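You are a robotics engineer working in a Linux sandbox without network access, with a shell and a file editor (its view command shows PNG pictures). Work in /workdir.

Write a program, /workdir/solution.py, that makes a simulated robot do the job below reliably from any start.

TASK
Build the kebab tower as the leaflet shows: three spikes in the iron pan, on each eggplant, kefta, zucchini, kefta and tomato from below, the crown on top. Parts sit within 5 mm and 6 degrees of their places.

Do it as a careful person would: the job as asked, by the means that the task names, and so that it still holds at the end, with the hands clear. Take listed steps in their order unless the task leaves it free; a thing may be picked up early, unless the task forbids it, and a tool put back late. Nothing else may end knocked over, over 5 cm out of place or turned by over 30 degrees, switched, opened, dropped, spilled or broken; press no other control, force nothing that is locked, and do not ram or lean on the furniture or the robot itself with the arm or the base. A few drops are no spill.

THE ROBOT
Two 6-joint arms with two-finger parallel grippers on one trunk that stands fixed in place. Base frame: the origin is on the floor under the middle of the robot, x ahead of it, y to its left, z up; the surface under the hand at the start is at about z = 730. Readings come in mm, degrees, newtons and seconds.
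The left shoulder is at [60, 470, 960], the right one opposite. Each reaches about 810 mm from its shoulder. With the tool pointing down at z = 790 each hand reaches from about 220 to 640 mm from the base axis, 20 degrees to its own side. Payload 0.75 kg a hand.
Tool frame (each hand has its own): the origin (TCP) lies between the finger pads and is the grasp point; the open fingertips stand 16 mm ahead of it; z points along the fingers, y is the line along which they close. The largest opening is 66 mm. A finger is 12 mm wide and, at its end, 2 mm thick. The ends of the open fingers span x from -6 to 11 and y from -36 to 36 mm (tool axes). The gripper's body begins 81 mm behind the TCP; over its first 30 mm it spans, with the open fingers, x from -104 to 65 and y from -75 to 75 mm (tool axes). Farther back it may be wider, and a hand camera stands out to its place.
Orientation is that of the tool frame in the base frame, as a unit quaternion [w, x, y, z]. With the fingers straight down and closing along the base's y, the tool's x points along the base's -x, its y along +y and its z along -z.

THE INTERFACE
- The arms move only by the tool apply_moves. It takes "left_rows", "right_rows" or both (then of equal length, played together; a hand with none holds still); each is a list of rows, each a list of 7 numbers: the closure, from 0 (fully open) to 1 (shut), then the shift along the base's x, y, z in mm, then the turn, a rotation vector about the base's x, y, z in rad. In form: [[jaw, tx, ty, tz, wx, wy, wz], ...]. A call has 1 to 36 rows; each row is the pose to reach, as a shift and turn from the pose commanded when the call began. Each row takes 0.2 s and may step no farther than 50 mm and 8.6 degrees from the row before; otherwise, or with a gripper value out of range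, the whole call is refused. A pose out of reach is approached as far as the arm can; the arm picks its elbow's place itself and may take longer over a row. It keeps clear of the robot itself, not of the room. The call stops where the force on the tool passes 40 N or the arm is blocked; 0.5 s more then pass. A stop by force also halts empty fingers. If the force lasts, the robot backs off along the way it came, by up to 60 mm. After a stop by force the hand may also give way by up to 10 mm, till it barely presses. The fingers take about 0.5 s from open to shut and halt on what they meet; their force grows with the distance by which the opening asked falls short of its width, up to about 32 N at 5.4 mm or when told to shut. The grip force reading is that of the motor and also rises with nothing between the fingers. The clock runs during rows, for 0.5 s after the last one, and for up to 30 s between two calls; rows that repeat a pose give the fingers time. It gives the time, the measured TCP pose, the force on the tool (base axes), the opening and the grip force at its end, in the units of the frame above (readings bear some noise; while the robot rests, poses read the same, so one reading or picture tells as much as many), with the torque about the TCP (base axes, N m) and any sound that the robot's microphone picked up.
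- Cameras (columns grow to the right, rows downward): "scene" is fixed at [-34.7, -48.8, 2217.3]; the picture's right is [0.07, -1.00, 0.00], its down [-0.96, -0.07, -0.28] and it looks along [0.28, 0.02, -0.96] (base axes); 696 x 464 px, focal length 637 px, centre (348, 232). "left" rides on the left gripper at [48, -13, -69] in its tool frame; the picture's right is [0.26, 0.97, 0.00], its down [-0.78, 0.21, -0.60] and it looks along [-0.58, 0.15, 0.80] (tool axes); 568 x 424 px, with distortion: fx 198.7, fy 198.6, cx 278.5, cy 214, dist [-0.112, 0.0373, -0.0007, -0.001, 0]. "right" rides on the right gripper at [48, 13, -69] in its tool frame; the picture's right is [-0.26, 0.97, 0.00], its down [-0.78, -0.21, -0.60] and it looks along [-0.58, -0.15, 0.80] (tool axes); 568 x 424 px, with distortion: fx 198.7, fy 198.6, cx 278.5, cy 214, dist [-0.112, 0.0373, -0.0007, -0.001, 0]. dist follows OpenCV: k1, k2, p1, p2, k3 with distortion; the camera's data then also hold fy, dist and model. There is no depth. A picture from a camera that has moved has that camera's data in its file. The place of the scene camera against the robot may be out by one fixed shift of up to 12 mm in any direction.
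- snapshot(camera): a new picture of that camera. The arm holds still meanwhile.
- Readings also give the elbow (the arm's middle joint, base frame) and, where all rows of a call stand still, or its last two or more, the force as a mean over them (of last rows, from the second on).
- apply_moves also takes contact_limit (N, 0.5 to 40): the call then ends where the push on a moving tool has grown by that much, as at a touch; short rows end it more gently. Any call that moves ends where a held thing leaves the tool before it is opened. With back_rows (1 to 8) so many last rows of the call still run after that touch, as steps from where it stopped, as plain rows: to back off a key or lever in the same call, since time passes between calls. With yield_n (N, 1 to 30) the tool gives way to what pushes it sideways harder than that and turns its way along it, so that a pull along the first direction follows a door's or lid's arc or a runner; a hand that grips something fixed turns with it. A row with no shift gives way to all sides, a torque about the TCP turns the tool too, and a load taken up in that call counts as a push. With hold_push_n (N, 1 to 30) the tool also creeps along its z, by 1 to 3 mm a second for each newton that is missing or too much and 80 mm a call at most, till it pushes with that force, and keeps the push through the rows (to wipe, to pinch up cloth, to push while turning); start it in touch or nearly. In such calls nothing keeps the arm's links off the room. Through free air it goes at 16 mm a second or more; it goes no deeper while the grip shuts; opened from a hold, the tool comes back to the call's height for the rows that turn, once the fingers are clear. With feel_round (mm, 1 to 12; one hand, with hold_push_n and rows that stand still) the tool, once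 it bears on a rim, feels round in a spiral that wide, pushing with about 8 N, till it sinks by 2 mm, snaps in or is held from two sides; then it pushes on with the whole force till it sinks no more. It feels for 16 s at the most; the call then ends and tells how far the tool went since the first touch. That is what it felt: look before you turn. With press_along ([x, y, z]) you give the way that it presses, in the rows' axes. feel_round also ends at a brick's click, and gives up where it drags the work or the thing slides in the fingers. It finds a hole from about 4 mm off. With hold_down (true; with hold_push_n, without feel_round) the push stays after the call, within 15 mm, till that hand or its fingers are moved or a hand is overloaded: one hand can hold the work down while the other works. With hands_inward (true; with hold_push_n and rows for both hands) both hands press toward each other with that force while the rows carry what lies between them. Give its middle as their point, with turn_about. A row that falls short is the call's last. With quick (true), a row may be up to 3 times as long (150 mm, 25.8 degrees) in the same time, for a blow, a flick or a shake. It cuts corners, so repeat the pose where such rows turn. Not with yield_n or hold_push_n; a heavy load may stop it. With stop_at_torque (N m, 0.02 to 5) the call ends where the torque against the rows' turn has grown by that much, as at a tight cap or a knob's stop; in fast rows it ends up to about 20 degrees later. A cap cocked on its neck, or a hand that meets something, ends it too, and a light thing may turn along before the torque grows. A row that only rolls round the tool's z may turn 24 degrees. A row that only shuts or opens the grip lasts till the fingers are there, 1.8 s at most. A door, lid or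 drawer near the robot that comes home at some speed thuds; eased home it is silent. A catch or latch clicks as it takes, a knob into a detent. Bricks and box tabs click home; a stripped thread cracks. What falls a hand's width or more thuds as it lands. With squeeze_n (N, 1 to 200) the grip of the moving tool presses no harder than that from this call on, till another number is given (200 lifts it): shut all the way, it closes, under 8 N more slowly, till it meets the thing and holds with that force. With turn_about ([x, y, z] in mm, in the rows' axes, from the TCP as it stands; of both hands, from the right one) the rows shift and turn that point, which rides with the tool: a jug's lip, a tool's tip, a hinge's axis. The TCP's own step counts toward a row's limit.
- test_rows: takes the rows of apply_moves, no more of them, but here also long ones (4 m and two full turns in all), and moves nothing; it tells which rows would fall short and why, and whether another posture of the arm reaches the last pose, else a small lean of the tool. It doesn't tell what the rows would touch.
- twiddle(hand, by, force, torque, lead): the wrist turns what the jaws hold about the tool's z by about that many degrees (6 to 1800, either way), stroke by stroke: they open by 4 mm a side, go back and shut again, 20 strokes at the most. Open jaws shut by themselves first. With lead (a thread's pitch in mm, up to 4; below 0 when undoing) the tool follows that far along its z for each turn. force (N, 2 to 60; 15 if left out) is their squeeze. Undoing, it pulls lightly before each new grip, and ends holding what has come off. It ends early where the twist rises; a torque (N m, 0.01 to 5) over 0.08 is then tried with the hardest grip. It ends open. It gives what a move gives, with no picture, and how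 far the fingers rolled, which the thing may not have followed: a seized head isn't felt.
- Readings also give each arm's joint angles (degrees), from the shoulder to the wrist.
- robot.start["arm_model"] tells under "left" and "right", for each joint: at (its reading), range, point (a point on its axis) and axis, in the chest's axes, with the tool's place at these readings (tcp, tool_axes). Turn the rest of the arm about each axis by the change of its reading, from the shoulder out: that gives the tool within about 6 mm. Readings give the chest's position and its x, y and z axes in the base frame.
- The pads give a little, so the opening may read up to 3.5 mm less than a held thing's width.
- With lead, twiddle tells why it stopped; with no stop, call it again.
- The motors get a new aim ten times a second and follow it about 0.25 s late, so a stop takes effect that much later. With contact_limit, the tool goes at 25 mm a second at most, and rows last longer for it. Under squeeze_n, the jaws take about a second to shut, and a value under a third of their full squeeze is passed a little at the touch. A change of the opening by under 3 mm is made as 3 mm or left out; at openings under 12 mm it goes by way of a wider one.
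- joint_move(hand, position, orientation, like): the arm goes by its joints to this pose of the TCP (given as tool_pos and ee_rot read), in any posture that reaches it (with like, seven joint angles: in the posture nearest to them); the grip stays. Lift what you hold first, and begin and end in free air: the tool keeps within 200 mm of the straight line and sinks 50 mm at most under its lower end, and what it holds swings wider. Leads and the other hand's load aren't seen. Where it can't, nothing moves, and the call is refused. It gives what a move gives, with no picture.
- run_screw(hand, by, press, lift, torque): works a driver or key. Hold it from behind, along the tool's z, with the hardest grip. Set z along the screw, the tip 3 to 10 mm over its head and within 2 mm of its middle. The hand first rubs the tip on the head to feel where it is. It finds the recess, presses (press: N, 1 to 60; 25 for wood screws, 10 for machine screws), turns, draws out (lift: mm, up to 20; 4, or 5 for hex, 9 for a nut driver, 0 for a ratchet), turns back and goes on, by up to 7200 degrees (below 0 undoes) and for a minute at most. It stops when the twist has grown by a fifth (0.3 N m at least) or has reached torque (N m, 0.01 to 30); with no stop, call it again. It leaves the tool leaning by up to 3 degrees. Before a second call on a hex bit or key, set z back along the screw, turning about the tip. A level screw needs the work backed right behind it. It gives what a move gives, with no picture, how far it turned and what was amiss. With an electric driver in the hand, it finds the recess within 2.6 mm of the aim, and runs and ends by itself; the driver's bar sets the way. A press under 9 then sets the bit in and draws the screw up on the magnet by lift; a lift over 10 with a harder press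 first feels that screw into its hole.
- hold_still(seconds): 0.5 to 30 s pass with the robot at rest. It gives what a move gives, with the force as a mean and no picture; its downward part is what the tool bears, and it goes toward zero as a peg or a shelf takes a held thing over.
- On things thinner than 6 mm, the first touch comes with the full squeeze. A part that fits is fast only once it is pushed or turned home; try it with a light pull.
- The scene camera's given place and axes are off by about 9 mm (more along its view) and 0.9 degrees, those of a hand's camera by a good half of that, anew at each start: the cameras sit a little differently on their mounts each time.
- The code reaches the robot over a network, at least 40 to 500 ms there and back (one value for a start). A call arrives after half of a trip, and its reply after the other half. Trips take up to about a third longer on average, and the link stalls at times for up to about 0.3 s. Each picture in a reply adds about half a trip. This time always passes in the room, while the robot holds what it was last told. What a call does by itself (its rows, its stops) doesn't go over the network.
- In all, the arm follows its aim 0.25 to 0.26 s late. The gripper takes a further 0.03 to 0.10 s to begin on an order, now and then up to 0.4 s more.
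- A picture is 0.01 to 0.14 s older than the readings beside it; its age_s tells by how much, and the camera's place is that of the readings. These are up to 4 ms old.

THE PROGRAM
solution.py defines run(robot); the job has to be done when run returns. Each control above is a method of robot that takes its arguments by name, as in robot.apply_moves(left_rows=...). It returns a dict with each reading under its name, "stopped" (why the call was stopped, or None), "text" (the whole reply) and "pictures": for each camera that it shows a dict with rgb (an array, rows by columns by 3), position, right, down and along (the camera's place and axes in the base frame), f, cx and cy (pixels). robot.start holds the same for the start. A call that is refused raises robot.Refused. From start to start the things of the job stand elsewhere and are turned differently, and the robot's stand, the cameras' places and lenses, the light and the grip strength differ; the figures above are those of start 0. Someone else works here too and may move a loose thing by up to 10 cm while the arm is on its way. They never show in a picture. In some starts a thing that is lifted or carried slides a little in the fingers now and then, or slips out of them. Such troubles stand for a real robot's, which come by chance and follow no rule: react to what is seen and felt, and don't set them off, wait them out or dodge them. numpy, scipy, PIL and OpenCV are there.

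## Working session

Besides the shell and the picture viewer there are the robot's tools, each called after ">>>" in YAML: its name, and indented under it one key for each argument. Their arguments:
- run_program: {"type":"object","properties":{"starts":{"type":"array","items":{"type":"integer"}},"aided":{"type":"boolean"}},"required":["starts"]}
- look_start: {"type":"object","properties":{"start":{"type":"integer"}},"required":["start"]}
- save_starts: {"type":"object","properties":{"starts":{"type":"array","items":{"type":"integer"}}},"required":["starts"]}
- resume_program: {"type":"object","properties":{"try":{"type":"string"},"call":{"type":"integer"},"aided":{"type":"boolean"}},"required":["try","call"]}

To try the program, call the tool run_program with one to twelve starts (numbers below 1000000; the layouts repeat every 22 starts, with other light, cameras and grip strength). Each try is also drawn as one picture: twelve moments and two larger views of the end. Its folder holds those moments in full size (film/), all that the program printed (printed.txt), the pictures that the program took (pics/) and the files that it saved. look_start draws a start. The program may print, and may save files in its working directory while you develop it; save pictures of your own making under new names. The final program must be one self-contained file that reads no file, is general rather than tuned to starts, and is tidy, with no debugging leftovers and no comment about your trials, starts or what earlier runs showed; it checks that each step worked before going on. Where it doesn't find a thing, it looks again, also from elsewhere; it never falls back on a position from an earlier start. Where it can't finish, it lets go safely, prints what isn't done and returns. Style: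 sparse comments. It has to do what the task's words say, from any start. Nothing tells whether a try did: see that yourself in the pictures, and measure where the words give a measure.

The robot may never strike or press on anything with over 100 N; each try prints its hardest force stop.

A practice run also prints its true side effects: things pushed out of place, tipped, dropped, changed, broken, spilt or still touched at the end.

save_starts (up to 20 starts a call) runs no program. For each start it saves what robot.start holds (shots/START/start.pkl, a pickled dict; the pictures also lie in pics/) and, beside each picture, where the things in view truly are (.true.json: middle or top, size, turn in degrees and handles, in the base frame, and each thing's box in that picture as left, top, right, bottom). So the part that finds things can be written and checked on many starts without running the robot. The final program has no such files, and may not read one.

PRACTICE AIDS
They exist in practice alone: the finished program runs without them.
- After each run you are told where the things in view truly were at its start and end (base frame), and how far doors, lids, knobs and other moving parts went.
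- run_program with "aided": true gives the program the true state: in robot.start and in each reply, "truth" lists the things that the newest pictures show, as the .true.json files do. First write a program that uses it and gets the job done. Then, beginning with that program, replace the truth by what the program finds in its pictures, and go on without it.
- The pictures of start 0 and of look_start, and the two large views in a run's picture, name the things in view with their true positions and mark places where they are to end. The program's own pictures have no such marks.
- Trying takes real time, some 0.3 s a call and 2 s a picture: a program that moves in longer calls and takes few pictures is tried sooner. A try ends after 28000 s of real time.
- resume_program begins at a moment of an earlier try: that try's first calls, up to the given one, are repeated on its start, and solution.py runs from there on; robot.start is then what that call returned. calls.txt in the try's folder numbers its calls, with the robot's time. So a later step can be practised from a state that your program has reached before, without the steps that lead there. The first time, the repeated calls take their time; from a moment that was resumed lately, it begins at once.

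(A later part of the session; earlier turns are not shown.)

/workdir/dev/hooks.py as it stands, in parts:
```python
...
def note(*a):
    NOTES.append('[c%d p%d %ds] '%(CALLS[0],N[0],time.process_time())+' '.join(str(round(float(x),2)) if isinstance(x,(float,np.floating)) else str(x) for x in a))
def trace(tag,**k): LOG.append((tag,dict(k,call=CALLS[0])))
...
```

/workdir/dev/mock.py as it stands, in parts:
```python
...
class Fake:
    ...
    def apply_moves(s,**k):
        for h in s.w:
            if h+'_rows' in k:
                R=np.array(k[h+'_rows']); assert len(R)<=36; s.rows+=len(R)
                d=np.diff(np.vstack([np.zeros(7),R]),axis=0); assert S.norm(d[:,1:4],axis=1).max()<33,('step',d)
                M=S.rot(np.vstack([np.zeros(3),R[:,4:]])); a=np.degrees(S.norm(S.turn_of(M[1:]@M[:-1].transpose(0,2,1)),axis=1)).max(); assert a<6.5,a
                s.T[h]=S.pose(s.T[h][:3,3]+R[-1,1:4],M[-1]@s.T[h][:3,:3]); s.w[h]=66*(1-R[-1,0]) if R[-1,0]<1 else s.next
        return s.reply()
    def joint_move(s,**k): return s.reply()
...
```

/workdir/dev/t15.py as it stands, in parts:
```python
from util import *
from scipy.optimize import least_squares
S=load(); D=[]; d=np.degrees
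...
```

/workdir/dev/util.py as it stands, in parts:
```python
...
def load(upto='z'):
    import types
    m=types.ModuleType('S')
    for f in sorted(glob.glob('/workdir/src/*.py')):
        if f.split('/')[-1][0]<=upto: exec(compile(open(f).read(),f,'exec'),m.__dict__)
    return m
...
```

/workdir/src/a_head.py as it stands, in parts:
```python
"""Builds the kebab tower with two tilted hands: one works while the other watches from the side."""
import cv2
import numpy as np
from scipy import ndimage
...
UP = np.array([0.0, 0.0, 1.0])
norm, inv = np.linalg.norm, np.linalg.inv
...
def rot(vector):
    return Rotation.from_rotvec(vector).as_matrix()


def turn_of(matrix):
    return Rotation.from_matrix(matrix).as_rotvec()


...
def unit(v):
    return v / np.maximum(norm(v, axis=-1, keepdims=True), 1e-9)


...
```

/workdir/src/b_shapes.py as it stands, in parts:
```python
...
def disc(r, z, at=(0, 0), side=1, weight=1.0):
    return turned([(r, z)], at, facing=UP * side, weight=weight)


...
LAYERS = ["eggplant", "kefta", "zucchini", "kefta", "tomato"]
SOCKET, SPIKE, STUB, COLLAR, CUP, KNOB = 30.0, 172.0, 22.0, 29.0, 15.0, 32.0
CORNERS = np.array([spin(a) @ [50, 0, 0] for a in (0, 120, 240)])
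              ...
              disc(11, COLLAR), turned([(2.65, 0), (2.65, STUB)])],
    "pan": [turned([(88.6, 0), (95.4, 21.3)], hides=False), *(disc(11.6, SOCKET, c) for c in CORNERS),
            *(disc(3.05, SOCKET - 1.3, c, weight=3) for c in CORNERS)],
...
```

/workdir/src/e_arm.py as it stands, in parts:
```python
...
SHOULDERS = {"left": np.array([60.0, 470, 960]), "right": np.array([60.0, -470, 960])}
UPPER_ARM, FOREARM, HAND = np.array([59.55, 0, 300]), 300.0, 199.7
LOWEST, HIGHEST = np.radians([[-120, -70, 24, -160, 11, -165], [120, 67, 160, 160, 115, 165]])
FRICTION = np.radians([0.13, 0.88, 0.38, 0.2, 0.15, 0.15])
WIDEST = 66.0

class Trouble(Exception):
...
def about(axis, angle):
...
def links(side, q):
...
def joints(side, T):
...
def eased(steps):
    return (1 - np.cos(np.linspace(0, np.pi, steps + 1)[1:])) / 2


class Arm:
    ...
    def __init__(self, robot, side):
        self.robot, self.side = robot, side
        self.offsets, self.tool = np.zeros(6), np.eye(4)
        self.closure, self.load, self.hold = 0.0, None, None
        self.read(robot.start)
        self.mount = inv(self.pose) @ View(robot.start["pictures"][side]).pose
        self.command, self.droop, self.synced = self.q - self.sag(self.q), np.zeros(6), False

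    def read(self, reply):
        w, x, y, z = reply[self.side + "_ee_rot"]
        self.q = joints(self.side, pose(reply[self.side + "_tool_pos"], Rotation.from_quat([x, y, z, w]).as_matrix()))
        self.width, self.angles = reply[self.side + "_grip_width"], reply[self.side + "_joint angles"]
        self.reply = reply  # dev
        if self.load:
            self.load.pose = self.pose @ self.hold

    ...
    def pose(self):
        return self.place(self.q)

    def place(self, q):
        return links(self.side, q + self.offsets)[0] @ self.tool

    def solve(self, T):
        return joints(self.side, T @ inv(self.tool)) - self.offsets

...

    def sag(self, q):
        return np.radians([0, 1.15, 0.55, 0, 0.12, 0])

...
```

```bash
cd /workdir && cat src/h_job.py; cat dev/hooks.py dev/build.py dev/util.py dev/see.py dev/state.py dev/mock.py
```

```text
# ---------------------------------------------------------------- the job

OUTLOOKS = [(360, 420, 950, -15, 0), (400, 330, 950, 30, 5), (330, 230, 950, -35, 0), (300, 100, 950, 10, 5),
            (400, 80, 960, 30, 35), (430, 170, 960, -30, 35), (500, 400, 960, -35, 30)]
SQUEEZE = {"spike": 25, "crown": 25}
CROWN_DEPTH = 10.0


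class Cook:
    def __init__(self, robot):
        self.arms, self.scene = [Arm(robot, side) for side in SHOULDERS], Scene()

    def other(self, arm):
        return self.arms[arm is self.arms[0]]

    def travel(self, arm, goal):
        other = self.other(arm)
        if not arm.synced:
            arm.sync()
        for last in (False, True):
            beside = balls(other, other.q, other.width, other.load)
            clash = self.scene.clearance(arm, arm.solve(raised(goal, np.array([0, -40]))), WIDEST, self.scene.bodies, beside=beside)[0] < 10
            route = None if clash and not last else self.scene.route(arm, goal, beside)
            if route:
                break
            if last or other.load:
                raise Trouble("there is no free way for the arm")
            self.drive(other, self.scene.route(other, rest_pose(other), balls(arm, arm.q, arm.width, arm.load)) or [])
        self.drive(arm, route)

    def drive(self, arm, route):
        legs = [arm.sweep(a, b) for a, b in zip(route, route[1:]) if norm(a - b) > 1e-4]
        if legs and arm.play(np.vstack(legs)):
            raise Trouble("the arm was stopped on its way")

    def survey(self):
        views, scene = [], self.scene
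        for arm in self.arms:
            self.travel(arm, rest_pose(arm))
        for arm in self.arms:
            own = []
            for place in OUTLOOKS:
                self.drive(arm, [arm.q, arm.solve(outlook(arm, *place))])
                own.append(arm.look())
            self.drive(arm, [arm.q, arm.solve(rest_pose(arm))])
            fit_mount(arm, own)
            views += own
        scene.loose = calibrate(self.arms, views)
        scene.pan = find_pan(views)
        if scene.pan is None:
            raise Trouble("the pan is not to be seen")
        scene.pan = turn_pan(nearest(views, scene.pan.p, 6), scene.pan)
        refine(nearest(views, scene.pan.p, 6), [(scene.pan, doubt(2, 1, 0, 2))])
        scene.ground, scene.wall = find_fixtures(views, scene.pan)
        for food in scene.loose:
            refine(nearest(views, food.p, 3), [(food, doubt(2, 2, 12, 0))], scene.loose)
        for view in views:
            self.notice(view)
        spikes = find_spikes(views)
        scene.loose += spikes + list(filter(None, [find_crown(views)]))
        scene.fixed += [Body("rack", [*spike.p[:2], TABLE]) for spike in spikes]
        for body in scene.bodies:  # dev
            note("found", body.kind, body.p, body.lean, bearing(body.R[:, 0]))  # dev
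        show("survey", views, scene.bodies)  # dev
        trace("scene", ground=scene.ground, wall=scene.wall, arms=[(a.offsets, a.tool, a.mount) for a in self.arms])  # dev

    def notice(self, view, near=None):
        """Adds the food in a view that is not known yet."""
        for food in find_food(view, near):
            if all(gap(food.p, body.p) > 30 for body in self.scene.bodies) and norm(food.p - view.C) < 450 and food.score > 0.7:
                self.scene.loose.append(food)
                note("noticed", food.kind, food.p, food.score)  # dev

    def confirm(self, view, body, reach):
        """Measures a loose thing anew. False if it is not where it was."""
        others, fresh = [other for other in self.scene.bodies if other is not body], body.copy()
        seek([view], fresh, slides(reach, reach / 8), others)
        refine([view], [(fresh, doubt(3, 1.5, 4, 0) if body.kind in FOOD else doubt(3, 1, 0.6, 3 * (body.kind == "crown")))], others)
        score = support(view, fresh, others)
        note("  confirm", body.kind, fresh.p - body.p, "lean", fresh.lean, "score", score)  # dev
        show("confirm", [view], [fresh])  # dev
        if score > 0.5:
            body.pose = fresh.pose
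        return score > 0.5

    def seat(self, kind, k):
        stacks = self.scene.stacks
        if kind == "spike":
            return Seat(kind, self.scene.pan.at(CORNERS[k] + (SOCKET - STUB) * UP), np.eye(3), STUB + 7)
        if kind == "crown":
            tips = np.array([stack[0].at(SPIKE * UP) for stack in stacks[:3]])
            yaw = np.angle(((tips - tips.mean(0)) @ [1, 1j, 0]) @ (CORNERS @ [1, -1j, 0]), deg=True)
            return Seat(kind, tips.mean(0) - CROWN_DEPTH * UP, spin(yaw), CROWN_DEPTH + 7)
        spike, half = stacks[k][0], FOOD[kind][1]
        level = COLLAR + sum(2 * FOOD[food.kind][1] for food in stacks[k][1:]) + half
        return Seat(kind, spike.at(level * UP), spike.R, SPIKE - level + half + 7, SPIKE - level - half - 6)

    def fetch(self, kind, k):
        """Takes a part of this kind in a hand that can bring it to its seat."""
        seat, scene = self.seat(kind, k), self.scene
        parts = [body for body in scene.loose if body.kind == kind]
        if not parts:
            raise Trouble(f"no {kind} is to be seen")
        jobs = [(*scene.rate_job(arm, part, seat), arm, part) for arm in self.arms for part in parts]
        cost, turn, arm, part = min(jobs, key=lambda job: job[0])
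        note("FETCH", kind, k, arm.side, part.p, "costs", np.array([j[0] for j in jobs]))  # dev
        if cost >= NEVER:
            self.pass_on(parts, seat)
            return self.fetch(kind, k)
        self.pick(arm, part, turn)
        return arm

    def pass_on(self, parts, seat):
        """Lays a part where a hand can take it that reaches the seat."""
        scene, kind = self.scene, seat.kind
        radius, bottom, _ = BULK[kind][0]
        spots = grid(np.arange(280, 620, 20), np.arange(-260, 261, 20), [TABLE + 15])
        levels = on_map(scene.ground, spots[:, None] + grid(*[span(radius + 8, radius + 8)] * 2, [0]))
        room = np.min([body.distance(spots) for body in scene.bodies + scene.fixed] + [on_map(scene.wall, spots)], 0) - radius
        far = np.max([norm((spots - shoulder)[:, :2], axis=1) for shoulder in SHOULDERS.values()], 0)
        merit = np.where((np.ptp(levels, axis=1) == 0) & (room > 18), np.minimum(room, 45) - np.maximum(far - 600, 0) / 3, -NEVER)
        options = []
        for _ in range(6):
            i = merit.argmax()
            if merit[i] > -NEVER:
                spot = Seat(kind, [*spots[i, :2], levels[i, 0] - bottom], np.eye(3), 40, ground=True)
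                onward = min(scene.rate_job(arm, spot, seat)[0] for arm in self.arms)
                if onward < NEVER:
                    options += [(onward + job[0], job[1], arm, part, spot) for arm in self.arms for part in parts for job in [scene.rate_job(arm, part, spot)]]
            merit[norm(spots - spots[i], axis=1) < 45] = -NEVER
        cost, turn, arm, part, spot = min(options, key=lambda option: option[0], default=[NEVER] * 5)
        if cost >= NEVER:
            raise Trouble(f"no hand can bring the {kind} to its place")
        note("RELAY", arm.side, part.p, spot.p, cost)  # dev
        self.pick(arm, part, turn)
        self.approach(arm, spot)
        arm.glide(self.aim(arm, spot, 4))
        arm.settle(self.aim(arm, spot, 1))
        self.let_go(arm, 50)
        scene.loose.append(part)
        self.confirm(arm.look(), part, 8)

    def pick(self, arm, part, turn):
        scene, width, hover = self.scene, GRIP_WIDTH[part.kind], HOVER.get(part.kind, 50)
        note("  pick", "heading", bearing((part.R @ turn)[:, 2]), "tilt", np.degrees(np.arccos(-turn[2, 2])), "rise", scene.grasps(part, turn)[1])  # dev
        self.travel(arm, raised(scene.grasps(part, turn)[0], hover))
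        if arm.width < WIDEST - 2:
            arm.grip(WIDEST)
        if not self.confirm(arm.look(), part, 8):
            raise Trouble(f"the {part.kind} has moved")
        arm.grip(width + 14)
        arm.glide(raised(scene.grasps(part, turn)[0], 8))
        if not self.confirm(arm.look(), part, 3):
            arm.glide(raised(arm.pose, hover))
            raise Trouble(f"the {part.kind} has moved")
        goal = scene.grasps(part, turn)[0]
        arm.glide(goal, 4)
        arm.settle(goal, 1.5)
        arm.grip(0, SQUEEZE.get(part.kind, 5))
        note("  gripped", arm.width, "of", width, "miss", (inv(goal) @ arm.pose)[:3, 3], arm.reply[arm.side + "_grip_force"])  # dev
        if abs(arm.width - width + 1.5) > 3.5:
            arm.grip(width + 14)
            arm.glide(raised(arm.pose, hover))
            raise Trouble(f"the {part.kind} was not gripped")
        scene.loose.remove(part)
        arm.load, arm.hold = part, inv(arm.pose) @ part.pose
        arm.hold[1, 3] -= (arm.hold @ [0, 0, GRIP_HEIGHT.get(part.kind, 0), 1])[1]
        if arm.glide(raised(arm.pose, 45), 6):
            raise Trouble(f"the {part.kind} did not come up")
        self.check_load(arm, arm.look())

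    def check_load(self, arm, view):
        load = arm.load
        before = load.copy()  # dev
        seek([view], load, np.c_[grid(span(5, 1), [0], span(5, 1)) @ arm.pose[:3, :3].T, np.zeros((121, 3))])
        refine([view], [(load, doubt(2, 2, 3, 2 * (load.kind == "crown")))])
        arm.hold = inv(arm.pose) @ load.pose
        note("  in hand", arm.hold[:3, 3], (load.p - before.p) @ arm.pose[:3, :3], "lean", load.lean, "score", support(view, load), "width", arm.width)  # dev
        show("in hand", [view], [load])  # dev
        if abs(arm.width - GRIP_WIDTH[load.kind] + 1.5) > 3.5:
            raise Trouble(f"the {load.kind} has left the hand")

    def approach(self, arm, seat):
        """Brings the load over a seat. Returns the height at which it can be let go."""
        turns = about(2, np.radians(np.arange(0, 360, 360 / symmetry(seat.kind))))
        T = pose(seat.p, seat.R @ turns) @ inv(arm.hold)
        cost, height = self.scene.rate_fit(arm, T, seat)
        best = cost.argmin()
        note("  approach", "cost", cost[best], "height", height[best], "heading", bearing(T[best][:3, 2]), np.degrees(arm.solve(T[best])))  # dev
        if cost[best] >= NEVER:
            raise Trouble(f"the {seat.kind} can't reach its place as it is held")
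        self.travel(arm, raised(T[best], seat.above + 8))
        return height[best]

    def aim(self, arm, seat, height):
        """The hand's pose that puts its load on the seat's axis, so high above it."""
        load = arm.load
        R = rot(np.cross(load.axis, seat.axis)) @ load.R
        if load.kind == "crown":
            R = spin(wrap(bearing(seat.R[:, 0]) - bearing(R[:, 0]), 120)) @ R
        return pose(seat.at(height * UP), R) @ inv(arm.hold)

    def measure(self, arm, k):
        """Sees the load and what it goes on from two sides."""
        scene, load, own, side = self.scene, arm.load, arm.look(), self.other(arm).look()
        side.screens += own.screens
        self.check_load(arm, own)
        if load.kind == "spike":
            bases = [(scene.pan, doubt(3, 1, 0.3, 1.5))]
        else:
            bases = [(stack[0], doubt(2, 1, 1, 0)) for stack in (scene.stacks[:3] if load.kind == "crown" else [scene.stacks[k]])]
        others, twin = scene.bodies + [load], load.copy()
        seek([side], twin, np.c_[grid(span(6, 1), span(6, 1), [0]) @ side.R.T, np.zeros((169, 3))], scene.bodies)
        side.C = side.C + load.p - twin.p
        before = [b.copy() for b, _ in bases]  # dev
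        for base, _ in bases:
            seek([own, side], base, slides(5, 0.5), others)
        refine([own, side], [(load, doubt(1, 1, 2, 2 * (load.kind == "crown"))), *bases], others, [(side, doubt(2, 2, 0.3, 0.3))], (3, 2, 2, 2))
        arm.hold = inv(arm.pose) @ load.pose
        note("  measure", "side shift", load.p - twin.p, "base moved", *[b.p - c.p for (b, _), c in zip(bases, before)], "lean", load.lean, bases[0][0].lean, "scores", np.array([support(v, b, others) for b in (load, bases[0][0]) for v in (own, side)]))  # dev
        show("measure", [own, side], [load] + [b for b, _ in bases])  # dev

    def miss(self, arm, seat):
        """Where the load's lower end is, seen from the seat."""
        bottom = BULK[seat.kind][0][1]
        return (arm.load.at(bottom * UP) - seat.at(bottom * UP)) @ seat.R

    def fit(self, arm, k):
        scene, load, helper = self.scene, arm.load, self.other(arm)
        seat = self.seat(load.kind, k)
        lowest = self.approach(arm, seat)
        path = arm.solve(raised(self.aim(arm, seat, 0), np.linspace(seat.above + 10, lowest, 3)))
        point = seat.at((seat.above + (15 if load.kind == "spike" else -10)) * UP)
        self.travel(helper, scene.lookout(helper, point, arm, path, scene.stacks[k] + [scene.pan]))
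        if helper.width < WIDEST - 2:
            helper.grip(WIDEST)
        for _ in range(5):
            self.measure(arm, k)
            seat = self.seat(load.kind, k)
            miss = self.miss(arm, seat)
            note("  miss", miss, "above", seat.above)  # dev
            arm.settle(self.aim(arm, seat, seat.above - 2), 0.8)
            if norm(miss[:2]) < 2 and abs(miss[2] - seat.above) < 4:
                break
        arm.glide(self.aim(arm, seat, seat.above - 15), 3)
        note("  entered", self.miss(arm, seat), arm.reply[arm.side + "_force"])  # dev
        self.measure(arm, k)
        seat = self.seat(load.kind, k)
        note("  miss", self.miss(arm, seat))  # dev
        arm.glide(self.aim(arm, seat, lowest), 6)
        note("  down", self.miss(arm, seat), arm.reply[arm.side + "_force"])  # dev
        if load.kind not in FOOD:  # dev
            self.measure(arm, k)  # dev
            note("  miss", self.miss(arm, self.seat(load.kind, k)))  # dev
        self.let_go(arm, seat.above - lowest + (60 if load.kind == "spike" else 10))
        load.pose = pose(seat.p, load.R if load.kind == "crown" else seat.R)
        scene.stacks[k].append(load)
        views = [arm.look(), helper.look()]
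        views[1].screens += views[0].screens
        refine(views, [(load, doubt(2, 4, 2, 0))], scene.bodies, [(views[1], doubt(1, 1, 0.2, 0.2))])
        note("  PLACED", load.kind, load.p - seat.p, load.lean, np.array([support(v, load, scene.bodies) for v in views]))  # dev
        show("placed", views, scene.stacks[k])  # dev

    def let_go(self, arm, lift):
        load, arm.load = arm.load, None
        arm.grip(GRIP_WIDTH[load.kind] + 10)
        arm.glide(raised(arm.pose, lift))

    def build(self):
        self.survey()
        order = np.argsort(-self.scene.pan.at(CORNERS)[:, 0])
        for kind, k in [(kind, k) for kind in ["spike", *LAYERS] for k in order] + [("crown", 3)]:
            self.fit(self.fetch(kind, k), k)
        for arm in self.arms:
            self.travel(arm, rest_pose(arm))


def run(robot):
    from dev.hooks import Counted; robot = Counted(robot)  # dev
    try:
        Cook(robot).build()
    except Trouble as trouble:
        print("Not done:", trouble)
    finally:  # dev
        finish()  # dev
import pickle, time, numpy as np
np.set_printoptions(precision=2,suppress=True,linewidth=220)
LOG=[]; NOTES=[]; N=[0]; CALLS=[0]
def note(*a):
    NOTES.append('[c%d p%d %ds] '%(CALLS[0],N[0],time.process_time())+' '.join(str(round(float(x),2)) if isinstance(x,(float,np.floating)) else str(x) for x in a))
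def trace(tag,**k): LOG.append((tag,dict(k,call=CALLS[0])))
def count(): N[0]+=1; return N[0]
def show(tag,views,bodies):
    trace('show',name=tag,views=[(v.number,v.arm.side,v.pose,v.q,v.width,v.arm.place(v.q)) for v in views],bodies=[(b.kind,b.pose) for b in bodies])
def finish():
    open('notes.txt','w').write('\n'.join(NOTES)+'\n'); pickle.dump(LOG,open('log.pkl','wb'))
class Counted:
    def __init__(s,r): s.r=r; s.start=r.start; s.Refused=r.Refused
    def __getattr__(s,k):
        f=getattr(s.r,k)
        def g(**a):
            r=f(**a); CALLS[0]+=1
            t=r.get('text','')
            if any(w in t.lower() for w in('click','thud','sound','heard','crack')): note('SOUND',[l for l in t.splitlines() if any(w in l.lower() for w in('click','thud','sound','heard','crack'))])
            return r
        return g
import glob,sys,re
final='--final' in sys.argv; extra=[a for a in sys.argv[1:] if a.endswith('.py')]
parts=[open(f).read().rstrip('\n') for f in sorted(glob.glob('/workdir/src/*.py'))+extra]
s='\n\n\n'.join(parts)+'\n'
if final: s=''.join(l for l in s.splitlines(True) if not l.rstrip().endswith('# dev'))
else: s=s.replace('from dev.hooks import','import sys; sys.path.insert(0,"/workdir"); from dev.hooks import')
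open('/workdir/solution.py','w').write(s); compile(s,'solution.py','exec'); print(len(s.splitlines()),'lines')
import sys,glob,pickle,json,time
sys.path.insert(0,'/workdir/dev'); sys.path.insert(0,'/workdir')
import numpy as np, cv2
np.set_printoptions(precision=2,suppress=True,linewidth=200)
def load(upto='z'):
    import types
    m=types.ModuleType('S')
    for f in sorted(glob.glob('/workdir/src/*.py')):
        if f.split('/')[-1][0]<=upto: exec(compile(open(f).read(),f,'exec'),m.__dict__)
    return m
def draw(S,view,bodies,scale=2,gamma=0.7,crop=None,flip=True,text=None,screens=False):
    im=cv2.resize(view.rgb[...,::-1].copy(),None,fx=scale,fy=scale,interpolation=cv2.INTER_CUBIC)
    im=(255*(im/255.)**gamma).astype(np.uint8)
    cols={'eggplant':(255,0,255),'zucchini':(0,255,0),'kefta':(255,255,0),'tomato':(0,255,255)}
    for b in list(bodies)+(list(view.screens) if screens else []):
        sc=view.screens
        if b in sc: view.screens=[]
        X,n,w=S.outline(view,b,bodies if b not in sc else ()); view.screens=sc
        for u in (view.project(X)+.5)*scale-.5: cv2.circle(im,(int(u[0]*8),int(u[1]*8)),5 if scale<3 else 8,cols.get(b.kind,(0,0,255)),-1,cv2.LINE_AA,3)
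    if crop is not None:
        c,h=crop; u=view.project(np.array(c,float))*scale; h=int(h*scale); u=np.clip(u,-h,3000).astype(int)
        im=cv2.copyMakeBorder(im,2*h,3000,2*h,3000,0)[u[1]+h:u[1]+3*h,u[0]+h:u[0]+3*h]
    if flip and view.size[0]==568: im=im[::-1,::-1]
    im=im.copy()
    if text: cv2.putText(im,text,(4,14),0,0.45,(0,255,255),1)
    return im
def sheet(ims,out,cols):
    H=max(i.shape[0] for i in ims); W=max(i.shape[1] for i in ims)
    ims=[cv2.copyMakeBorder(i,0,H-i.shape[0],0,W-i.shape[1],0) for i in ims]
    while len(ims)%cols: ims.append(np.zeros_like(ims[0]))
    cv2.imwrite(f'/workdir/v/{out}.png',np.vstack([np.hstack(ims[i:i+cols]) for i in range(0,len(ims),cols)]))
def log(run): return pickle.load(open(glob.glob(f'/workdir/runs/{run}*/log.pkl')[0],'rb'))
def truth(s):
    T={}
    for c in ['scene','left','right']:
        for th in json.load(open(f'/workdir/shots/{s%22}/pics/000_{c}.true.json'))['things']: T[(th['name'],tuple(th['centre']))]=th
    return list(T.values())
def ticked(rgb,box,scale=4,gamma=0.6,step=20):
    x0,y0,x1,y1=box; im=rgb[::-1,::-1,::-1][y0:y1,x0:x1]; im=(255*(im/255.)**gamma).astype(np.uint8)
    im=cv2.resize(im,None,fx=scale,fy=scale,interpolation=cv2.INTER_CUBIC)
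    for x in range(-(-x0//step)*step,x1,step):
        for y in range(-(-y0//step)*step,y1,step): cv2.circle(im,(int((x-x0+.5)*scale),int((y-y0+.5)*scale)),1,(0,0,255),-1)
        cv2.putText(im,str(x),(int((x-x0+.5)*scale)-12,10),0,.4,(0,255,255),1)
    for y in range(-(-y0//step)*step,y1,step): cv2.putText(im,str(y),(0,int((y-y0+.5)*scale)+4),0,.4,(0,255,255),1)
    return im
# usage: see.py RUN name[,name] first count [half] [scale] [cols] ; or RUN p12,p13 (picture numbers)
from util import *
from PIL import Image
S=load()
def pics(run):
    d=glob.glob(f'/workdir/runs/{run}*')[0]
    return sorted([f for f in glob.glob(d+'/pics/*.png') if not f.split('/')[-1].startswith('000')],key=lambda f:int(f.split('/')[-1].split('_')[0]))
def picture(f):
    j=json.load(open(f[:-4]+'.json')); j=j.get('camera',j) if isinstance(j.get('camera',None),dict) else j
    j['rgb']=np.array(Image.open(f).convert('RGB')); return j
def view_of(P,rec):
    n,side,T,q,w,H=rec; v=S.View(picture(P[n-1])); v.pose=T; v.screens=[S.Body('hand',H[:3,3],H[:3,:3],S.finger_bulk(w),1.5)]; v.number=n; v.hand=H; v.side=side; v.q=q; v.width=w; return v
def bodies_of(x): return [S.Body(k,T[:3,3],T[:3,:3]) for k,T in x['bodies']]
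if __name__=='__main__':
    run,names=sys.argv[1],sys.argv[2].split(','); P=pics(run); L=[x for t,x in log(run) if t=='show']
    if names[0][0]=='p' and names[0][1:].isdigit():
        want=[int(n[1:]) for n in names]; L=[x for x in L if any(r[0] in want for r in x['views'])]; a=sys.argv[3:]
    else: want=None; L=[x for x in L if x['name'] in names][int(sys.argv[3]):][:int(sys.argv[4])]; a=sys.argv[5:]
    half=int(a[0]) if a else 0; sc=float(a[1]) if len(a)>1 else 1; ims=[]; seen={}
    for x in L:
        B=bodies_of(x)
        for r in x['views']:
            if want and r[0] not in want: continue
            v=view_of(P,r); c=B[0].p+(0 if B[0].kind!='spike' else B[0].axis*20)
            seen[r[0]]=draw(S,v,B,sc,.6,crop=(c,half) if half else None,text=f"p{r[0]} {r[1]} {x['name']}")
    for n in want or []:
        if n not in seen: seen[n]=draw(S,S.View(picture(P[n-1])),[],sc,.6,text=f'p{n}')
    sheet([seen[k] for k in sorted(seen)],'a',int(a[2]) if len(a)>2 else 3)
from see import *
import dev.hooks as H
def cook(run):
    L=log(run); sc=[x for t,x in L if t=='scene'][0]; B=bodies_of([x for t,x in L if t=='show' and x['name']=='survey'][0])
    class R: start=pickle.load(open('/workdir/shots/0/start.pkl','rb'))
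    c=S.Cook(R); c.scene.ground,c.scene.wall=sc['ground'],sc['wall']
    for a,(o,t,m) in zip(c.arms,sc['arms']): a.offsets,a.tool,a.mount=o,t,m
    c.scene.pan=B[-1]; c.scene.loose=B[:-1]; c.scene.fixed+=[S.Body('rack',[*b.p[:2],730]) for b in B if b.kind=='spike']
    return c
# planner dry run on true layouts with an ideal arm and no vision
from util import *
import dev.hooks as H, traceback
S=load(); KN={'egg':'eggplant','zuc':'zucchini','kef':'kefta','sma':'tomato','ste':'spike'}
class Fake:
    Refused=KeyError
    def __init__(s,st):
        s.start=st; s.T={}; s.w={'left':66,'right':66}; s.rows=0; s.hold={}
        for h in s.w:
            w,x,y,z=st[h+'_ee_rot']; s.T[h]=S.pose(st[h+'_tool_pos'],S.Rotation.from_quat([x,y,z,w]).as_matrix())
    def reply(s):
        r={'stopped':None,'text':''}
        for h,T in s.T.items():
            x,y,z,w=S.Rotation.from_matrix(T[:3,:3]).as_quat(); r.update({h+'_ee_rot':[w,x,y,z],h+'_tool_pos':T[:3,3],h+'_grip_width':s.w[h],h+'_joint angles':[0]*7,h+'_force':0,h+'_grip_force':0})
        return r
    def apply_moves(s,**k):
        for h in s.w:
            if h+'_rows' in k:
                R=np.array(k[h+'_rows']); assert len(R)<=36; s.rows+=len(R)
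                d=np.diff(np.vstack([np.zeros(7),R]),axis=0); assert S.norm(d[:,1:4],axis=1).max()<33,('step',d)
                M=S.rot(np.vstack([np.zeros(3),R[:,4:]])); a=np.degrees(S.norm(S.turn_of(M[1:]@M[:-1].transpose(0,2,1)),axis=1)).max(); assert a<6.5,a
                s.T[h]=S.pose(s.T[h][:3,3]+R[-1,1:4],M[-1]@s.T[h][:3,:3]); s.w[h]=66*(1-R[-1,0]) if R[-1,0]<1 else s.next
        return s.reply()
    def joint_move(s,**k): return s.reply()
S.FRICTION[:]=0; S.Arm.sag=lambda s,q:q*0
class C(S.Cook):
    def confirm(s,v,b,r): s.arms[0].robot.next=S.GRIP_WIDTH[b.kind]-1; return True
    def check_load(s,a,v): pass
    def measure(s,a,k): pass
class V: screens=[]
S.Arm.look=lambda s:V(); S.refine=lambda *a,**k:0; S.support=lambda *a:0; S.show=lambda *a:0
for s in map(int,sys.argv[1:]):
    H.NOTES.clear(); r=Fake(pickle.load(open(f'/workdir/shots/{s}/start.pkl','rb'))); c=C(r); sc=c.scene; t0=time.time()
    for t in truth(s):
        p=np.array(t['centre'],float); k=KN.get(t['name'][:3])
        if t['name'][:3]=='iro': sc.pan=S.Body('pan',[*p[:2],730],S.spin(t['yaw']-30))
        elif k=='spike' and t['size'][2]==172: sc.loose.append(S.Body(k,[*p[:2],734])); sc.fixed.append(S.Body('rack',[*p[:2],730]))
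        elif k in S.FOOD: sc.loose.append(S.Body(k,[*p[:2],730+S.FOOD[k][1]]))
    sc.loose.append(S.Body('crown',[650,-450,730],S.spin(17*s)))
    rng=np.random.default_rng(s)
    for k,n in (('eggplant',3),('zucchini',3),('tomato',3),('kefta',6)):
        while sum(b.kind==k for b in sc.loose)<n:
            p=np.array([rng.uniform(280,640),rng.uniform(100,420),730+S.FOOD[k][1]])
            if all(b.distance(p)>50 for b in sc.bodies): sc.loose.append(S.Body(k,p))
    c.survey=lambda:[c.travel(a,S.rest_pose(a)) for a in c.arms]
    try: c.build(); res='ok'
    except S.Trouble as e: res=str(e)
    except Exception: res=traceback.format_exc()
    hs=[int(float(n.split('height ')[1].split()[0])) for n in H.NOTES if 'approach' in n]
    print(s,res,'relays',sum('RELAY' in n for n in H.NOTES),'rows',r.rows,'t',int(time.time()-t0),hs,flush=True)
    open(f'/tmp/mock{s}.txt','w').write('\n'.join(H.NOTES))
```

```bash
cd /workdir && ls runs/ && cat runs/011_start0/notes.txt | grep -v settle | cut -c1-220 | tail -90; cat runs/011_start0/printed.txt | head -40
```

```text
002_start0
003_start3
004_start0
005_start0
006_start10
006_start13
007_start0
007_start1
007_start2
007_start4
008_start1
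009_start1
010_start0
010_start1
011_start0
011_start1
[c70 p25 22s]   measure side shift [ 0.29 -1.4   3.17] base moved [-3.61  0.67 -0.1 ] lean 0.51 0.27 scores [0.85 0.58 0.7  0.85]
[c70 p25 22s]   miss [ 2.88 -0.98 11.49]
[c71 p25 22s]   down [ 2.8  -1.14  1.36] [-2.3, -3.6, 4.7]
[c73 p27 22s]   in hand [ 65.15   0.05 102.99] [-0.73 -0.11  1.91] lean 0.9 score 0.86 width 5.0
[c73 p27 23s]   measure side shift [ 0.18 -0.37  0.75] base moved [ 1.23  1.06 -1.08] lean 0.44 0.25 scores [0.87 0.64 0.73 0.93]
[c73 p27 23s]   miss [ 2.58 -1.17  1.11]
[c77 p29 23s]   PLACED spike [ 4.46  0.36 -0.82] 1.24 [0.87 0.65]
[c77 p29 23s] FETCH spike 2 right [ 580.07 -211.71  734.51] costs [10000.   10000.       2.88     1.5 ]
[c77 p29 23s]   pick heading 36.16 tilt 30.0 rise 0.0
[c80 p30 23s]   confirm spike [-0.55 -0.12  0.61] lean 0.13 score 0.86
[c83 p31 23s]   confirm spike [-0.27  0.52  0.22] lean 0.31 score 0.85
[c85 p31 23s]   gripped 4.6 of 5.3 miss [ 0.23 -0.47  0.29] 28.1
[c87 p32 23s]   in hand [ 61.09   0.27 106.22] [ 0.81  0.13 -1.07] lean 0.98 score 0.87 width 4.6
[c87 p32 23s]   approach cost 0.51 height 0.0 heading 47.44 [46.17 36.51 80.33  0.52 32.29 -2.54]
[c91 p34 23s]   in hand [ 60.76   0.1  107.4 ] [-0.32 -0.17  1.18] lean 0.52 score 0.85 width 5.0
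[c91 p34 23s]   measure side shift [ 0.15 -0.34  1.59] base moved [ 1.65 -2.54  2.87] lean 0.72 0.2 scores [0.84 0.77 0.93 0.84]
[c91 p34 23s]   miss [-2.21  3.81 34.43] above 29.0
[c94 p36 23s]   in hand [ 60.24  -0.   108.55] [-0.4  -0.17  1.88] lean 1.07 score 0.78 width 5.0
[c94 p36 23s]   measure side shift [-1.2  -1.19  1.04] base moved [-0.3  -0.59 -0.79] lean 0.67 0.32 scores [0.78 0.77 0.93 0.82]
[c94 p36 23s]   miss [ 1.26  1.18 26.84] above 29.0
[c95 p36 23s]   entered [-0.47 -0.09 14.54] [-1.2, -1.1, 1.9]
[c97 p38 23s]   in hand [ 59.61  -0.   107.11] [-0.76 -0.11 -0.31] lean 0.19 score 0.77 width 5.0
[c97 p38 24s]   measure side shift [ 0.42 -0.05  1.55] base moved [-0.1   0.07 -0.26] lean 0.6 0.32 scores [0.72 0.83 0.88 0.84]
[c97 p38 24s]   miss [ 0.12  0.26 16.11]
[c98 p38 24s]   down [0.37 0.41 1.49] [-4.6, -6.0, 2.6]
[c100 p40 24s]   in hand [ 58.97  -0.23 109.23] [-0.23 -0.29  2.62] lean 0.83 score 0.79 width 5.0
[c100 p40 24s]   measure side shift [-1.03 -1.08  0.82] base moved [-0.09 -0.16 -0.29] lean 0.59 0.3 scores [0.79 0.68 0.91 0.91]
[c100 p40 24s]   miss [0.73 1.35 0.21]
[c104 p42 24s]   PLACED spike [1.39 1.39 0.27] 0.07 [0.83 0.85]
[c104 p42 24s] FETCH spike 1 right [ 571.76 -157.23  734.56] costs [10000.       2.85]
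[c104 p42 24s]   pick heading 29.9 tilt 30.0 rise 0.0
[c107 p43 24s]   confirm spike [-0.08 -0.14  0.08] lean 0.75 score 0.8
[c110 p44 24s]   confirm spike [-0.18  0.23 -0.22] lean 0.77 score 0.85
[c112 p44 24s]   gripped 4.6 of 5.3 miss [ 0.27 -0.33  0.47] 29.9
[c114 p45 24s]   in hand [ 60.66   0.2  106.06] [ 0.43  0.84 -1.06] lean 1.21 score 0.84 width 4.6
[c114 p45 24s]   approach cost 1.98 height 0.0 heading 23.57 [ 57.35  50.95  53.05 -22.26  51.14  43.3 ]
[c119 p47 24s]   in hand [ 59.15  -0.07 106.82] [-1.52 -0.26  0.76] lean 2.87 score 0.86 width 4.6
[c119 p47 25s]   measure side shift [-0.54 -1.15  1.95] base moved [0.61 1.88 1.92] lean 2.35 0.23 scores [0.86 0.8  0.9  0.77]
[c119 p47 25s]   miss [ 0.82 -1.63 35.06] above 29.0
[c125 p49 25s]   in hand [ 58.67  -0.23 108.19] [-0.69 -0.18  1.5 ] lean 1.24 score 0.85 width 4.6
[c125 p49 25s]   measure side shift [-0.9  -1.29  2.12] base moved [-0.76 -0.71 -1.76] lean 0.19 0.21 scores [0.87 0.74 0.85 0.76]
[c125 p49 25s]   miss [ 0.45  0.54 25.62] above 29.0
[c130 p49 25s]   entered [-0.31 -0.82 10.53] [2.8, 1.5, 1.4]
[c132 p51 25s]   in hand [ 56.06   0.11 109.9 ] [-3.07  0.29  2.17] lean 2.26 score 0.84 width 4.6
[c132 p51 25s]   measure side shift [ 0.24 -0.77  1.97] base moved [ 0.1   0.07 -0.09] lean 1.59 0.2 scores [0.85 0.81 0.91 0.73]
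[c132 p51 25s]   miss [ 2.74  0.9  10.36]
[c133 p51 25s]   down [ 1.15 -0.17 -0.04] [-7.2, -9.3, -1.0]
[c135 p53 25s]   in hand [ 54.1   -0.27 111.44] [-2.2  -0.41  1.87] lean 2.61 score 0.88 width 4.6
[c135 p53 25s]   measure side shift [ 0.5  -0.69  1.87] base moved [ 0.1  -0.53 -0.07] lean 2.4 0.21 scores [0.88 0.58 0.88 0.84]
[c135 p53 25s]   miss [ 3.66  1.04 -0.55]
[c139 p55 25s]   PLACED spike [ 1.32  1.39 -1.85] 0.47 [0.78 0.86]
[c139 p55 25s] FETCH eggplant 0 right [320.77 108.91 741.93] costs [10000.      25.36    24.16 10000.   10000.      22.62]
[c139 p55 25s]   pick heading 88.66 tilt 35.0 rise 2.17
[c143 p56 25s]   confirm eggplant [ 0.85 -1.3   0.13] lean 0.25 score 0.94
[c146 p57 25s]   confirm eggplant [0.24 0.11 0.08] lean 0.04 score 0.9
[c149 p57 25s]   gripped 45.9 of 46 miss [-2.47 -0.85  0.53] 5.4
[c151 p58 25s]   in hand [5.94 0.25 9.5 ] [-0.46  0.25  0.83] lean 0.19 score 0.81 width 45.9
[c151 p58 25s]   approach cost 17.6 height 89.58 heading 64.66 [ 41.21  62.19  46.91  20.55  39.43 -37.19]
[c155 p60 26s]   in hand [5.97 0.04 9.55] [ 0.03 -0.21  0.05] lean 1.35 score 0.88 width 45.9
[c155 p60 26s]   measure side shift [0.27 0.09 0.93] base moved [-0.68 -0.63  0.24] lean 1.4 0.9 scores [0.88 0.98 0.86 0.65]
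[c155 p60 26s]   miss [  4.2    2.21 160.41] above 150.0
[c159 p62 26s]   in hand [5.88 0.18 9.67] [-0.04  0.07  0.05] lean 0.89 score 0.9 width 45.9
[c159 p62 26s]   measure side shift [-0.19 -0.81  1.1 ] base moved [0.31 0.81 0.72] lean 0.91 0.37 scores [0.9  0.98 0.8  0.67]
[c159 p62 26s]   miss [ -1.39  -1.91 147.44] above 150.0
[c165 p64 26s]   in hand [5.93 0.14 9.61] [ 0.07 -0.05 -0.09] lean 0.12 score 0.88 width 45.9
[c165 p64 26s]   measure side shift [ 0.1  -0.79  2.05] base moved [-0.35 -0.15  0.26] lean 0.16 0.2 scores [0.87 0.95 0.87 0.68]
[c165 p64 26s]   miss [ -1.39  -0.19 146.01] above 150.0
[c170 p64 26s]   entered [ -0.73  -0.34 129.46] [4.0, 3.8, 1.9]
[c172 p66 26s]   in hand [5.85 0.25 9.71] [-0.05  0.08  0.05] lean 0.32 score 0.9 width 45.9
[c172 p66 26s]   measure side shift [-0.07 -1.67  3.17] base moved [-0.26 -0.15  0.43] lean 0.27 0.26 scores [0.9  0.86 0.88 0.63]
[c172 p66 26s]   miss [ -0.48   0.17 129.01]
[c173 p66 26s]   down [-1.16  0.78 91.9 ] [-0.1, -0.5, 2.3]
[c177 p68 26s]   PLACED eggplant [ 0.93  0.74 -2.07] 1.68 [0.68 0.89]
[c177 p68 26s] FETCH eggplant 2 left [366.39 246.89 748.93] costs [10000.      20.81 10000.   10000.  ]
[c177 p68 26s]   pick heading 49.92 tilt 40.0 rise 3.84
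[c179 p69 26s]   confirm eggplant [-0.88 -2.03  1.03] lean 0.5 score 0.97
[c182 p70 26s]   confirm eggplant [-0.03 -0.   -0.29] lean 0.26 score 0.9
[c185 p70 26s]   gripped 45.1 of 46 miss [0.78 0.79 0.55] 6.0
[c187 p71 26s]   in hand [ 2.91  0.41 10.47] [-0.67  0.41  1.34] lean 0.76 score 0.83 width 45.1
[c187 p71 26s]   approach cost 9.42 height 29.17 heading -5.02 [-59.75  63.12  46.07  39.54  53.35 -69.29]
[c193 p73 27s]   in hand [ 2.99  0.57 10.41] [ 0.09  0.15 -0.05] lean 0.87 score 0.85 width 45.1
[c193 p73 27s]   measure side shift [-2.    0.05  0.25] base moved [-1.08  1.11  0.1 ] lean 0.93 0.48 scores [0.86 0.98 0.73 0.71]
[c193 p73 27s]   miss [  0.96   0.41 149.93] above 150.0
[c198 p73 27s]   entered [ -1.23   1.44 128.54] [4.3, -6.1, 1.1]
[c200 p75 27s]   in hand [ 2.91  0.49 10.57] [-0.1  -0.09  0.18] lean 0.71 score 0.9 width 45.1
[c200 p75 27s]   measure side shift [-2.18 -0.38 -0.64] base moved [-0.58 -1.11 -0.14] lean 0.74 0.31 scores [0.89 0.95 0.78 0.68]
[c200 p75 27s]   miss [ -0.71   1.24 128.62]
[c201 p75 27s]   down [ 0.1   1.93 28.61] [-0.9, 3.2, 0.9]
[c205 p77 27s]   PLACED eggplant [ 0.37 -0.63  1.6 ] 0.53 [0.94 0.97]
[c205 p77 27s] FETCH eggplant 1 left [304.66 395.04 746.45] costs [10000. 10000.]
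Not done: no hand can bring the eggplant to its place
```

View /workdir/runs/011_start0/film.png

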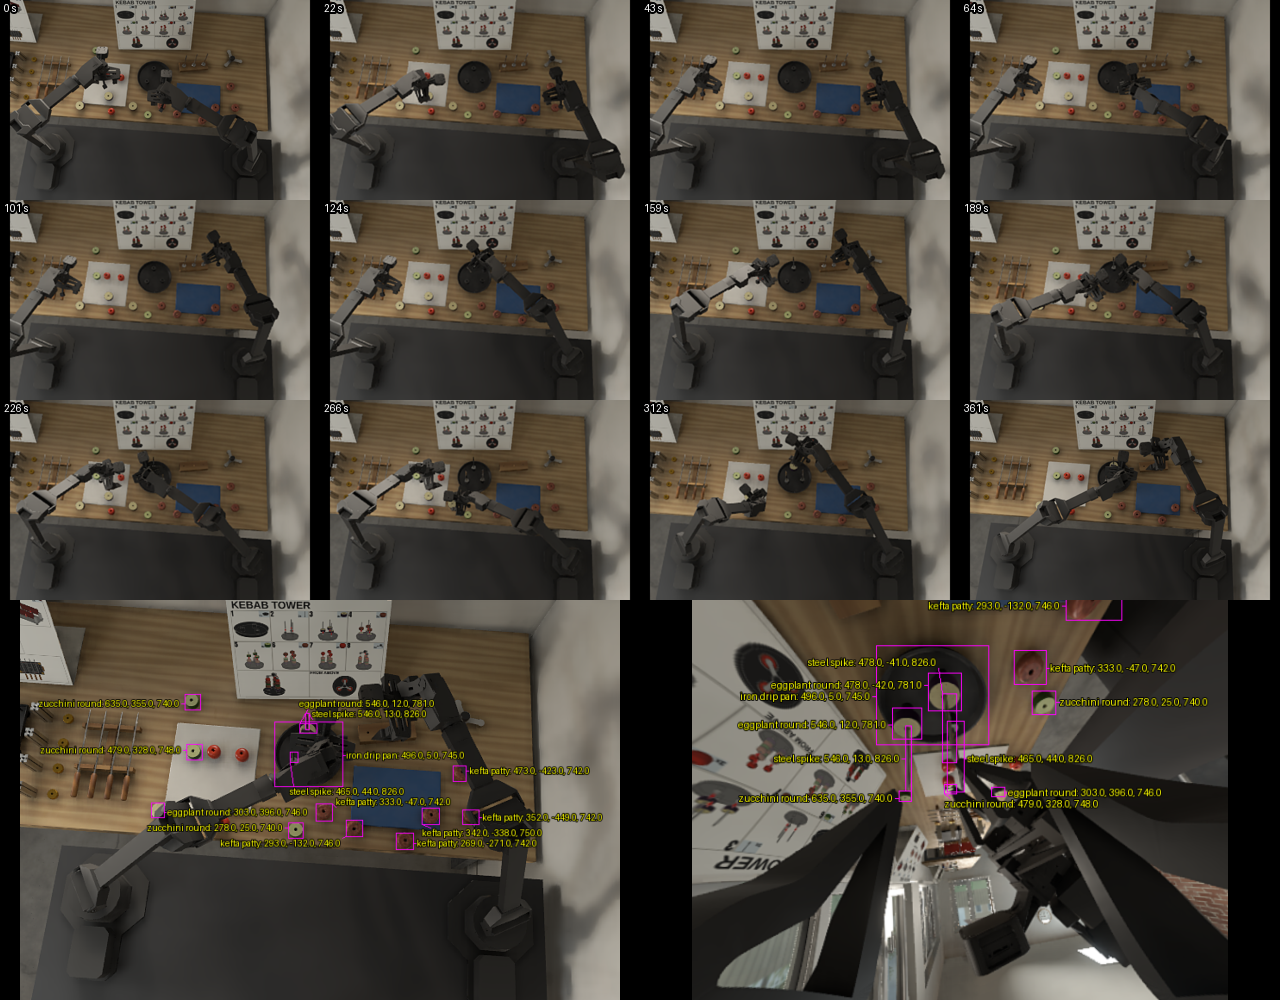

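```bash
cd /workdir && cp -r src src_v1 && python3 - <<'E'
import re
def sub(f,a,b,c=1):
    s=open(f).read(); assert a in s,(f,a); open(f,'w').write(s.replace(a,b,c))
f='src/e_arm.py'
s=open(f).read()
i=s.index('    def sag(self, q):'); 
s=s[:i]+'''    def give(self, q):
        """How far the soft joints sag under the arm's weight, and how far friction makes them trail."""
        T, wrist, elbow = links(self.side, q)
        outward, forearm = about(2, q[..., 0])[..., 0], unit(wrist - elbow)
        a, b, c = (((far - near) * outward).sum(-1) / 300 for near, far in ((SHOULDERS[self.side], elbow), (elbow, wrist), (wrist, T[..., :3, 3])))
        weight, none = np.cross(T[..., :3, 2], -UP), 0 * a
        sag = np.stack([none, 0.15 + 0.99 * a + 0.42 * b + 0.09 * c, 0.51 * b + 0.33 * c - 0.06, 0.38 * (weight * forearm).sum(-1),
                        0.23 * (weight * unit(np.cross(forearm, T[..., :3, 2]))).sum(-1), none], -1)
        return np.radians(sag), np.radians([0.11, 0.16, 0.32, 0.12, 0.18, 0.15] + np.abs(sag) * [0, 0.57, 0.14, 0, 0, 0])

    def sync(self):
        """Gives the arm an absolute aim, since rows count from an aim that no reading tells."""
        self.command = self.q - self.give(self.q)[0]
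        T = links(self.side, self.command)[0]
        x, y, z, w = Rotation.from_matrix(T[:3, :3]).as_quat()
        with suppress(self.robot.Refused):
            self.read(self.robot.joint_move(hand=self.side, position=T[:3, 3].tolist(), orientation=[w, x, y, z], like=list(self.angles)))
            self.synced = True

    def play(self, path, **options):
        """Runs through joint positions, leading each joint by its sag and friction."""
        for part in np.array_split(path, -(-len(path) // 35)):
            ways, (sag, friction) = np.diff([self.q, *part], axis=0), self.give(part)
            commands = part - sag + friction * np.sign(ways) * (np.abs(ways) > 2e-5)
            T, origin = links(self.side, np.vstack([commands, commands[-1]]))[0], links(self.side, self.command)[0]
            rows = np.c_[np.full(len(T), self.closure), T[:, :3, 3] - origin[:3, 3], turn_of(T[:, :3, :3] @ origin[:3, :3].T)]
            reply = self.robot.apply_moves(**{self.side + "_rows": rows.tolist()}, **options)
            self.read(reply)
            trace("play", side=self.side, q=self.q, goal=part[-1], command=commands[-1], way=ways[-3:].sum(0), total=ways.sum(0), text=reply["text"], load=self.load and self.load.kind)  # dev
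            self.command = commands[-1]
            if reply["stopped"] or norm(self.pose[:3, 3] - self.place(part[-1])[:3, 3]) > 25:
                note("STOPPED", self.side, reply["stopped"], reply["text"])  # dev
                self.command, self.synced = self.q - self.give(self.q)[0], False
                raise Trouble(f"the {self.side} arm stopped short ({reply['stopped']})")

    def sweep(self, start, goal):
        """Joint positions for a smooth move that is straight in the joints."""
        T = self.place(np.linspace(start, goal, 12))
        length = norm(np.diff(T[:, :3, 3], axis=0), axis=1).max() * 11
        turn = norm(turn_of(T[1:, :3, :3] @ T[:-1, :3, :3].transpose(0, 2, 1)), axis=1).max() * 11
        steps = int(max(length / 25, np.degrees(turn) / 4.5, np.degrees(np.abs(goal - start).max()) / 6)) + 2
        return start + np.outer(eased(steps), goal - start)

    def glide(self, goal, pace=12, **options):
        """Moves along a straight line in space."""
        start = self.pose
        shift, turn = goal[:3, 3] - start[:3, 3], turn_of(goal[:3, :3] @ start[:3, :3].T)
        share = eased(int(max(norm(shift) / pace, np.degrees(norm(turn)) / 2.5)) + 2)[:, None]
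        self.play(self.solve(pose(start[:3, 3] + share * shift, rot(share * turn) @ start[:3, :3])), **options)

    def set_jaws(self, opening):
        """The jaws go to this opening with the next move."""
        self.closure = float(np.clip(1 - opening / WIDEST, 0, 1))

    def grip(self, opening, squeeze=200):
        self.set_jaws(opening)
        rows = [[self.closure, 0, 0, 0, 0, 0, 0]] * (5 if opening == 0 else 2)
        self.read(self.robot.apply_moves(**{self.side + "_rows": rows}, squeeze_n=squeeze))
'''
s=s.replace("        self.command, self.droop, self.synced = self.q - self.sag(self.q), np.zeros(6), False","        self.command, self.synced = self.q - self.give(self.q)[0], False")
s=s.replace("FRICTION = np.radians([0.13, 0.88, 0.38, 0.2, 0.15, 0.15])\n","")
s=s.replace("[[-120, -70, 24, -160, 11, -165], [120, 67, 160, 160, 115, 165]]","[[-120, -70, 22, -160, 10, -168], [120, 67.5, 163, 160, 115, 168]]")
open(f,'w').write(s)
sub('src/a_head.py','import cv2\n','from contextlib import suppress\n\nimport cv2\n')
sub('src/a_head.py','import least_squares','import least_squares, linear_sum_assignment')
f='src/b_shapes.py'
sub(f,'SOCKET, SPIKE, STUB, COLLAR, CUP, KNOB = 30.0, 172.0, 22.0, 29.0, 15.0, 32.0','SOCKET, SOCKET_FLOOR, SPIKE, STUB, COLLAR, CUP, KNOB = 30.0, 10.0, 172.0, 22.0, 29.5, 15.0, 32.0')
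sub(f,'hides=False), *(disc(11.6','hides=False), disc(91.5, 21.3, weight=0.5), *(disc(11.6')
E
cat dev/t15.py; grep -n "^def\|^class" src/g_plan.py
```

```text
from util import *
from scipy.optimize import least_squares
S=load(); D=[]; d=np.degrees
for run in sys.argv[1:]:
    for t,x in log(run):
        if t=='play' and (np.abs(d(x['total'][1:3]))>0.5).all() and (np.sign(x['way'][1:3])==np.sign(x['total'][1:3])).all(): D.append(dict(x,run=run))
Q=np.array([x['q'] for x in D]); C=np.array([x['command'] for x in D]); W=np.sign([x['way'] for x in D])
def feats(Q):
    T,w,e=S.links('left',Q); sh=S.SHOULDERS['left']; u=np.c_[np.cos(Q[:,0]),np.sin(Q[:,0]),0*Q[:,0]]
    r=lambda p:((p-sh)*u).sum(1)/300
    return r(e),r(w)-r(e),r(T[:,:3,3])-r(w),T,u
a,b,c,T,u=feats(Q); lo=S.about(2,Q[:,0])@S.about(1,Q[:,1]+Q[:,2]); g=np.cross(T[:,:3,2],-S.UP)
t4=(g*lo[:,:,2]).sum(1); t5=(g*(lo@S.about(2,Q[:,3]))[:,:,1]).sum(1)
def model(x):
    s2=x[0]+x[1]*a+x[2]*b+x[3]*c; s3=x[4]+x[5]*b+x[6]*c
    sag=np.c_[0*a,s2,s3,x[7]*t4,x[8]*t5,0*a]; band=np.c_[x[9]+0*a,x[10]+x[11]*s2,x[12]+x[13]*s3,x[14]+0*a,x[15]+0*a,x[16]+0*a]
    A=S.links('left',Q-np.radians(sag-W*band))[0]; B=S.links('left',C)[0]
    return np.c_[A[:,:3,3]-B[:,:3,3],d(S.turn_of(A[:,:3,:3]@B[:,:3,:3].transpose(0,2,1)))]
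x0=np.array([1.15,0,0,0,.55,0,0,0,.12,.13,.88,0,.38,0,.2,.15,.15]); print(len(D),'before',model(x0).std(0))
r=least_squares(lambda x:np.r_[(model(x)*[1,1,.7,4,4,4]).ravel(),(x-x0)*1],x0,loss='soft_l1'); print(r.x); E=model(r.x); print('after',E.std(0))
for run in sys.argv[1:]:
  for h in('left','right'):
    k=[i for i,x in enumerate(D) if x['run']==run and x['side']==h]; e=E[k]
    print(run,h,len(k),'mean',e.mean(0),'std',e.std(0),'auto',np.array([np.corrcoef(e[1:,j],e[:-1,j])[0,1] for j in range(6)]))
k=[i for i,x in enumerate(D) if x['run']==sys.argv[1] and x['side']=='right']
for i in k: print(D[i]['call'],E[i],d(Q[i,2]).round())
16:def raised(T, heights):
20:def balls(arm, Q, opening, load=None):
33:def strain(Q):
39:def crowding(clearance):
43:class Scene:
146:class Seat(Body):
154:def symmetry(kind):
158:def outlook(arm, x, y, z, turn, tilt):
164:def rest_pose(arm):
```

```bash
cd /workdir && python3 dev/see.py 011_start0 p33,p34,p59,p60,p72,p73 110 2 3
```

```text
(no output)
```

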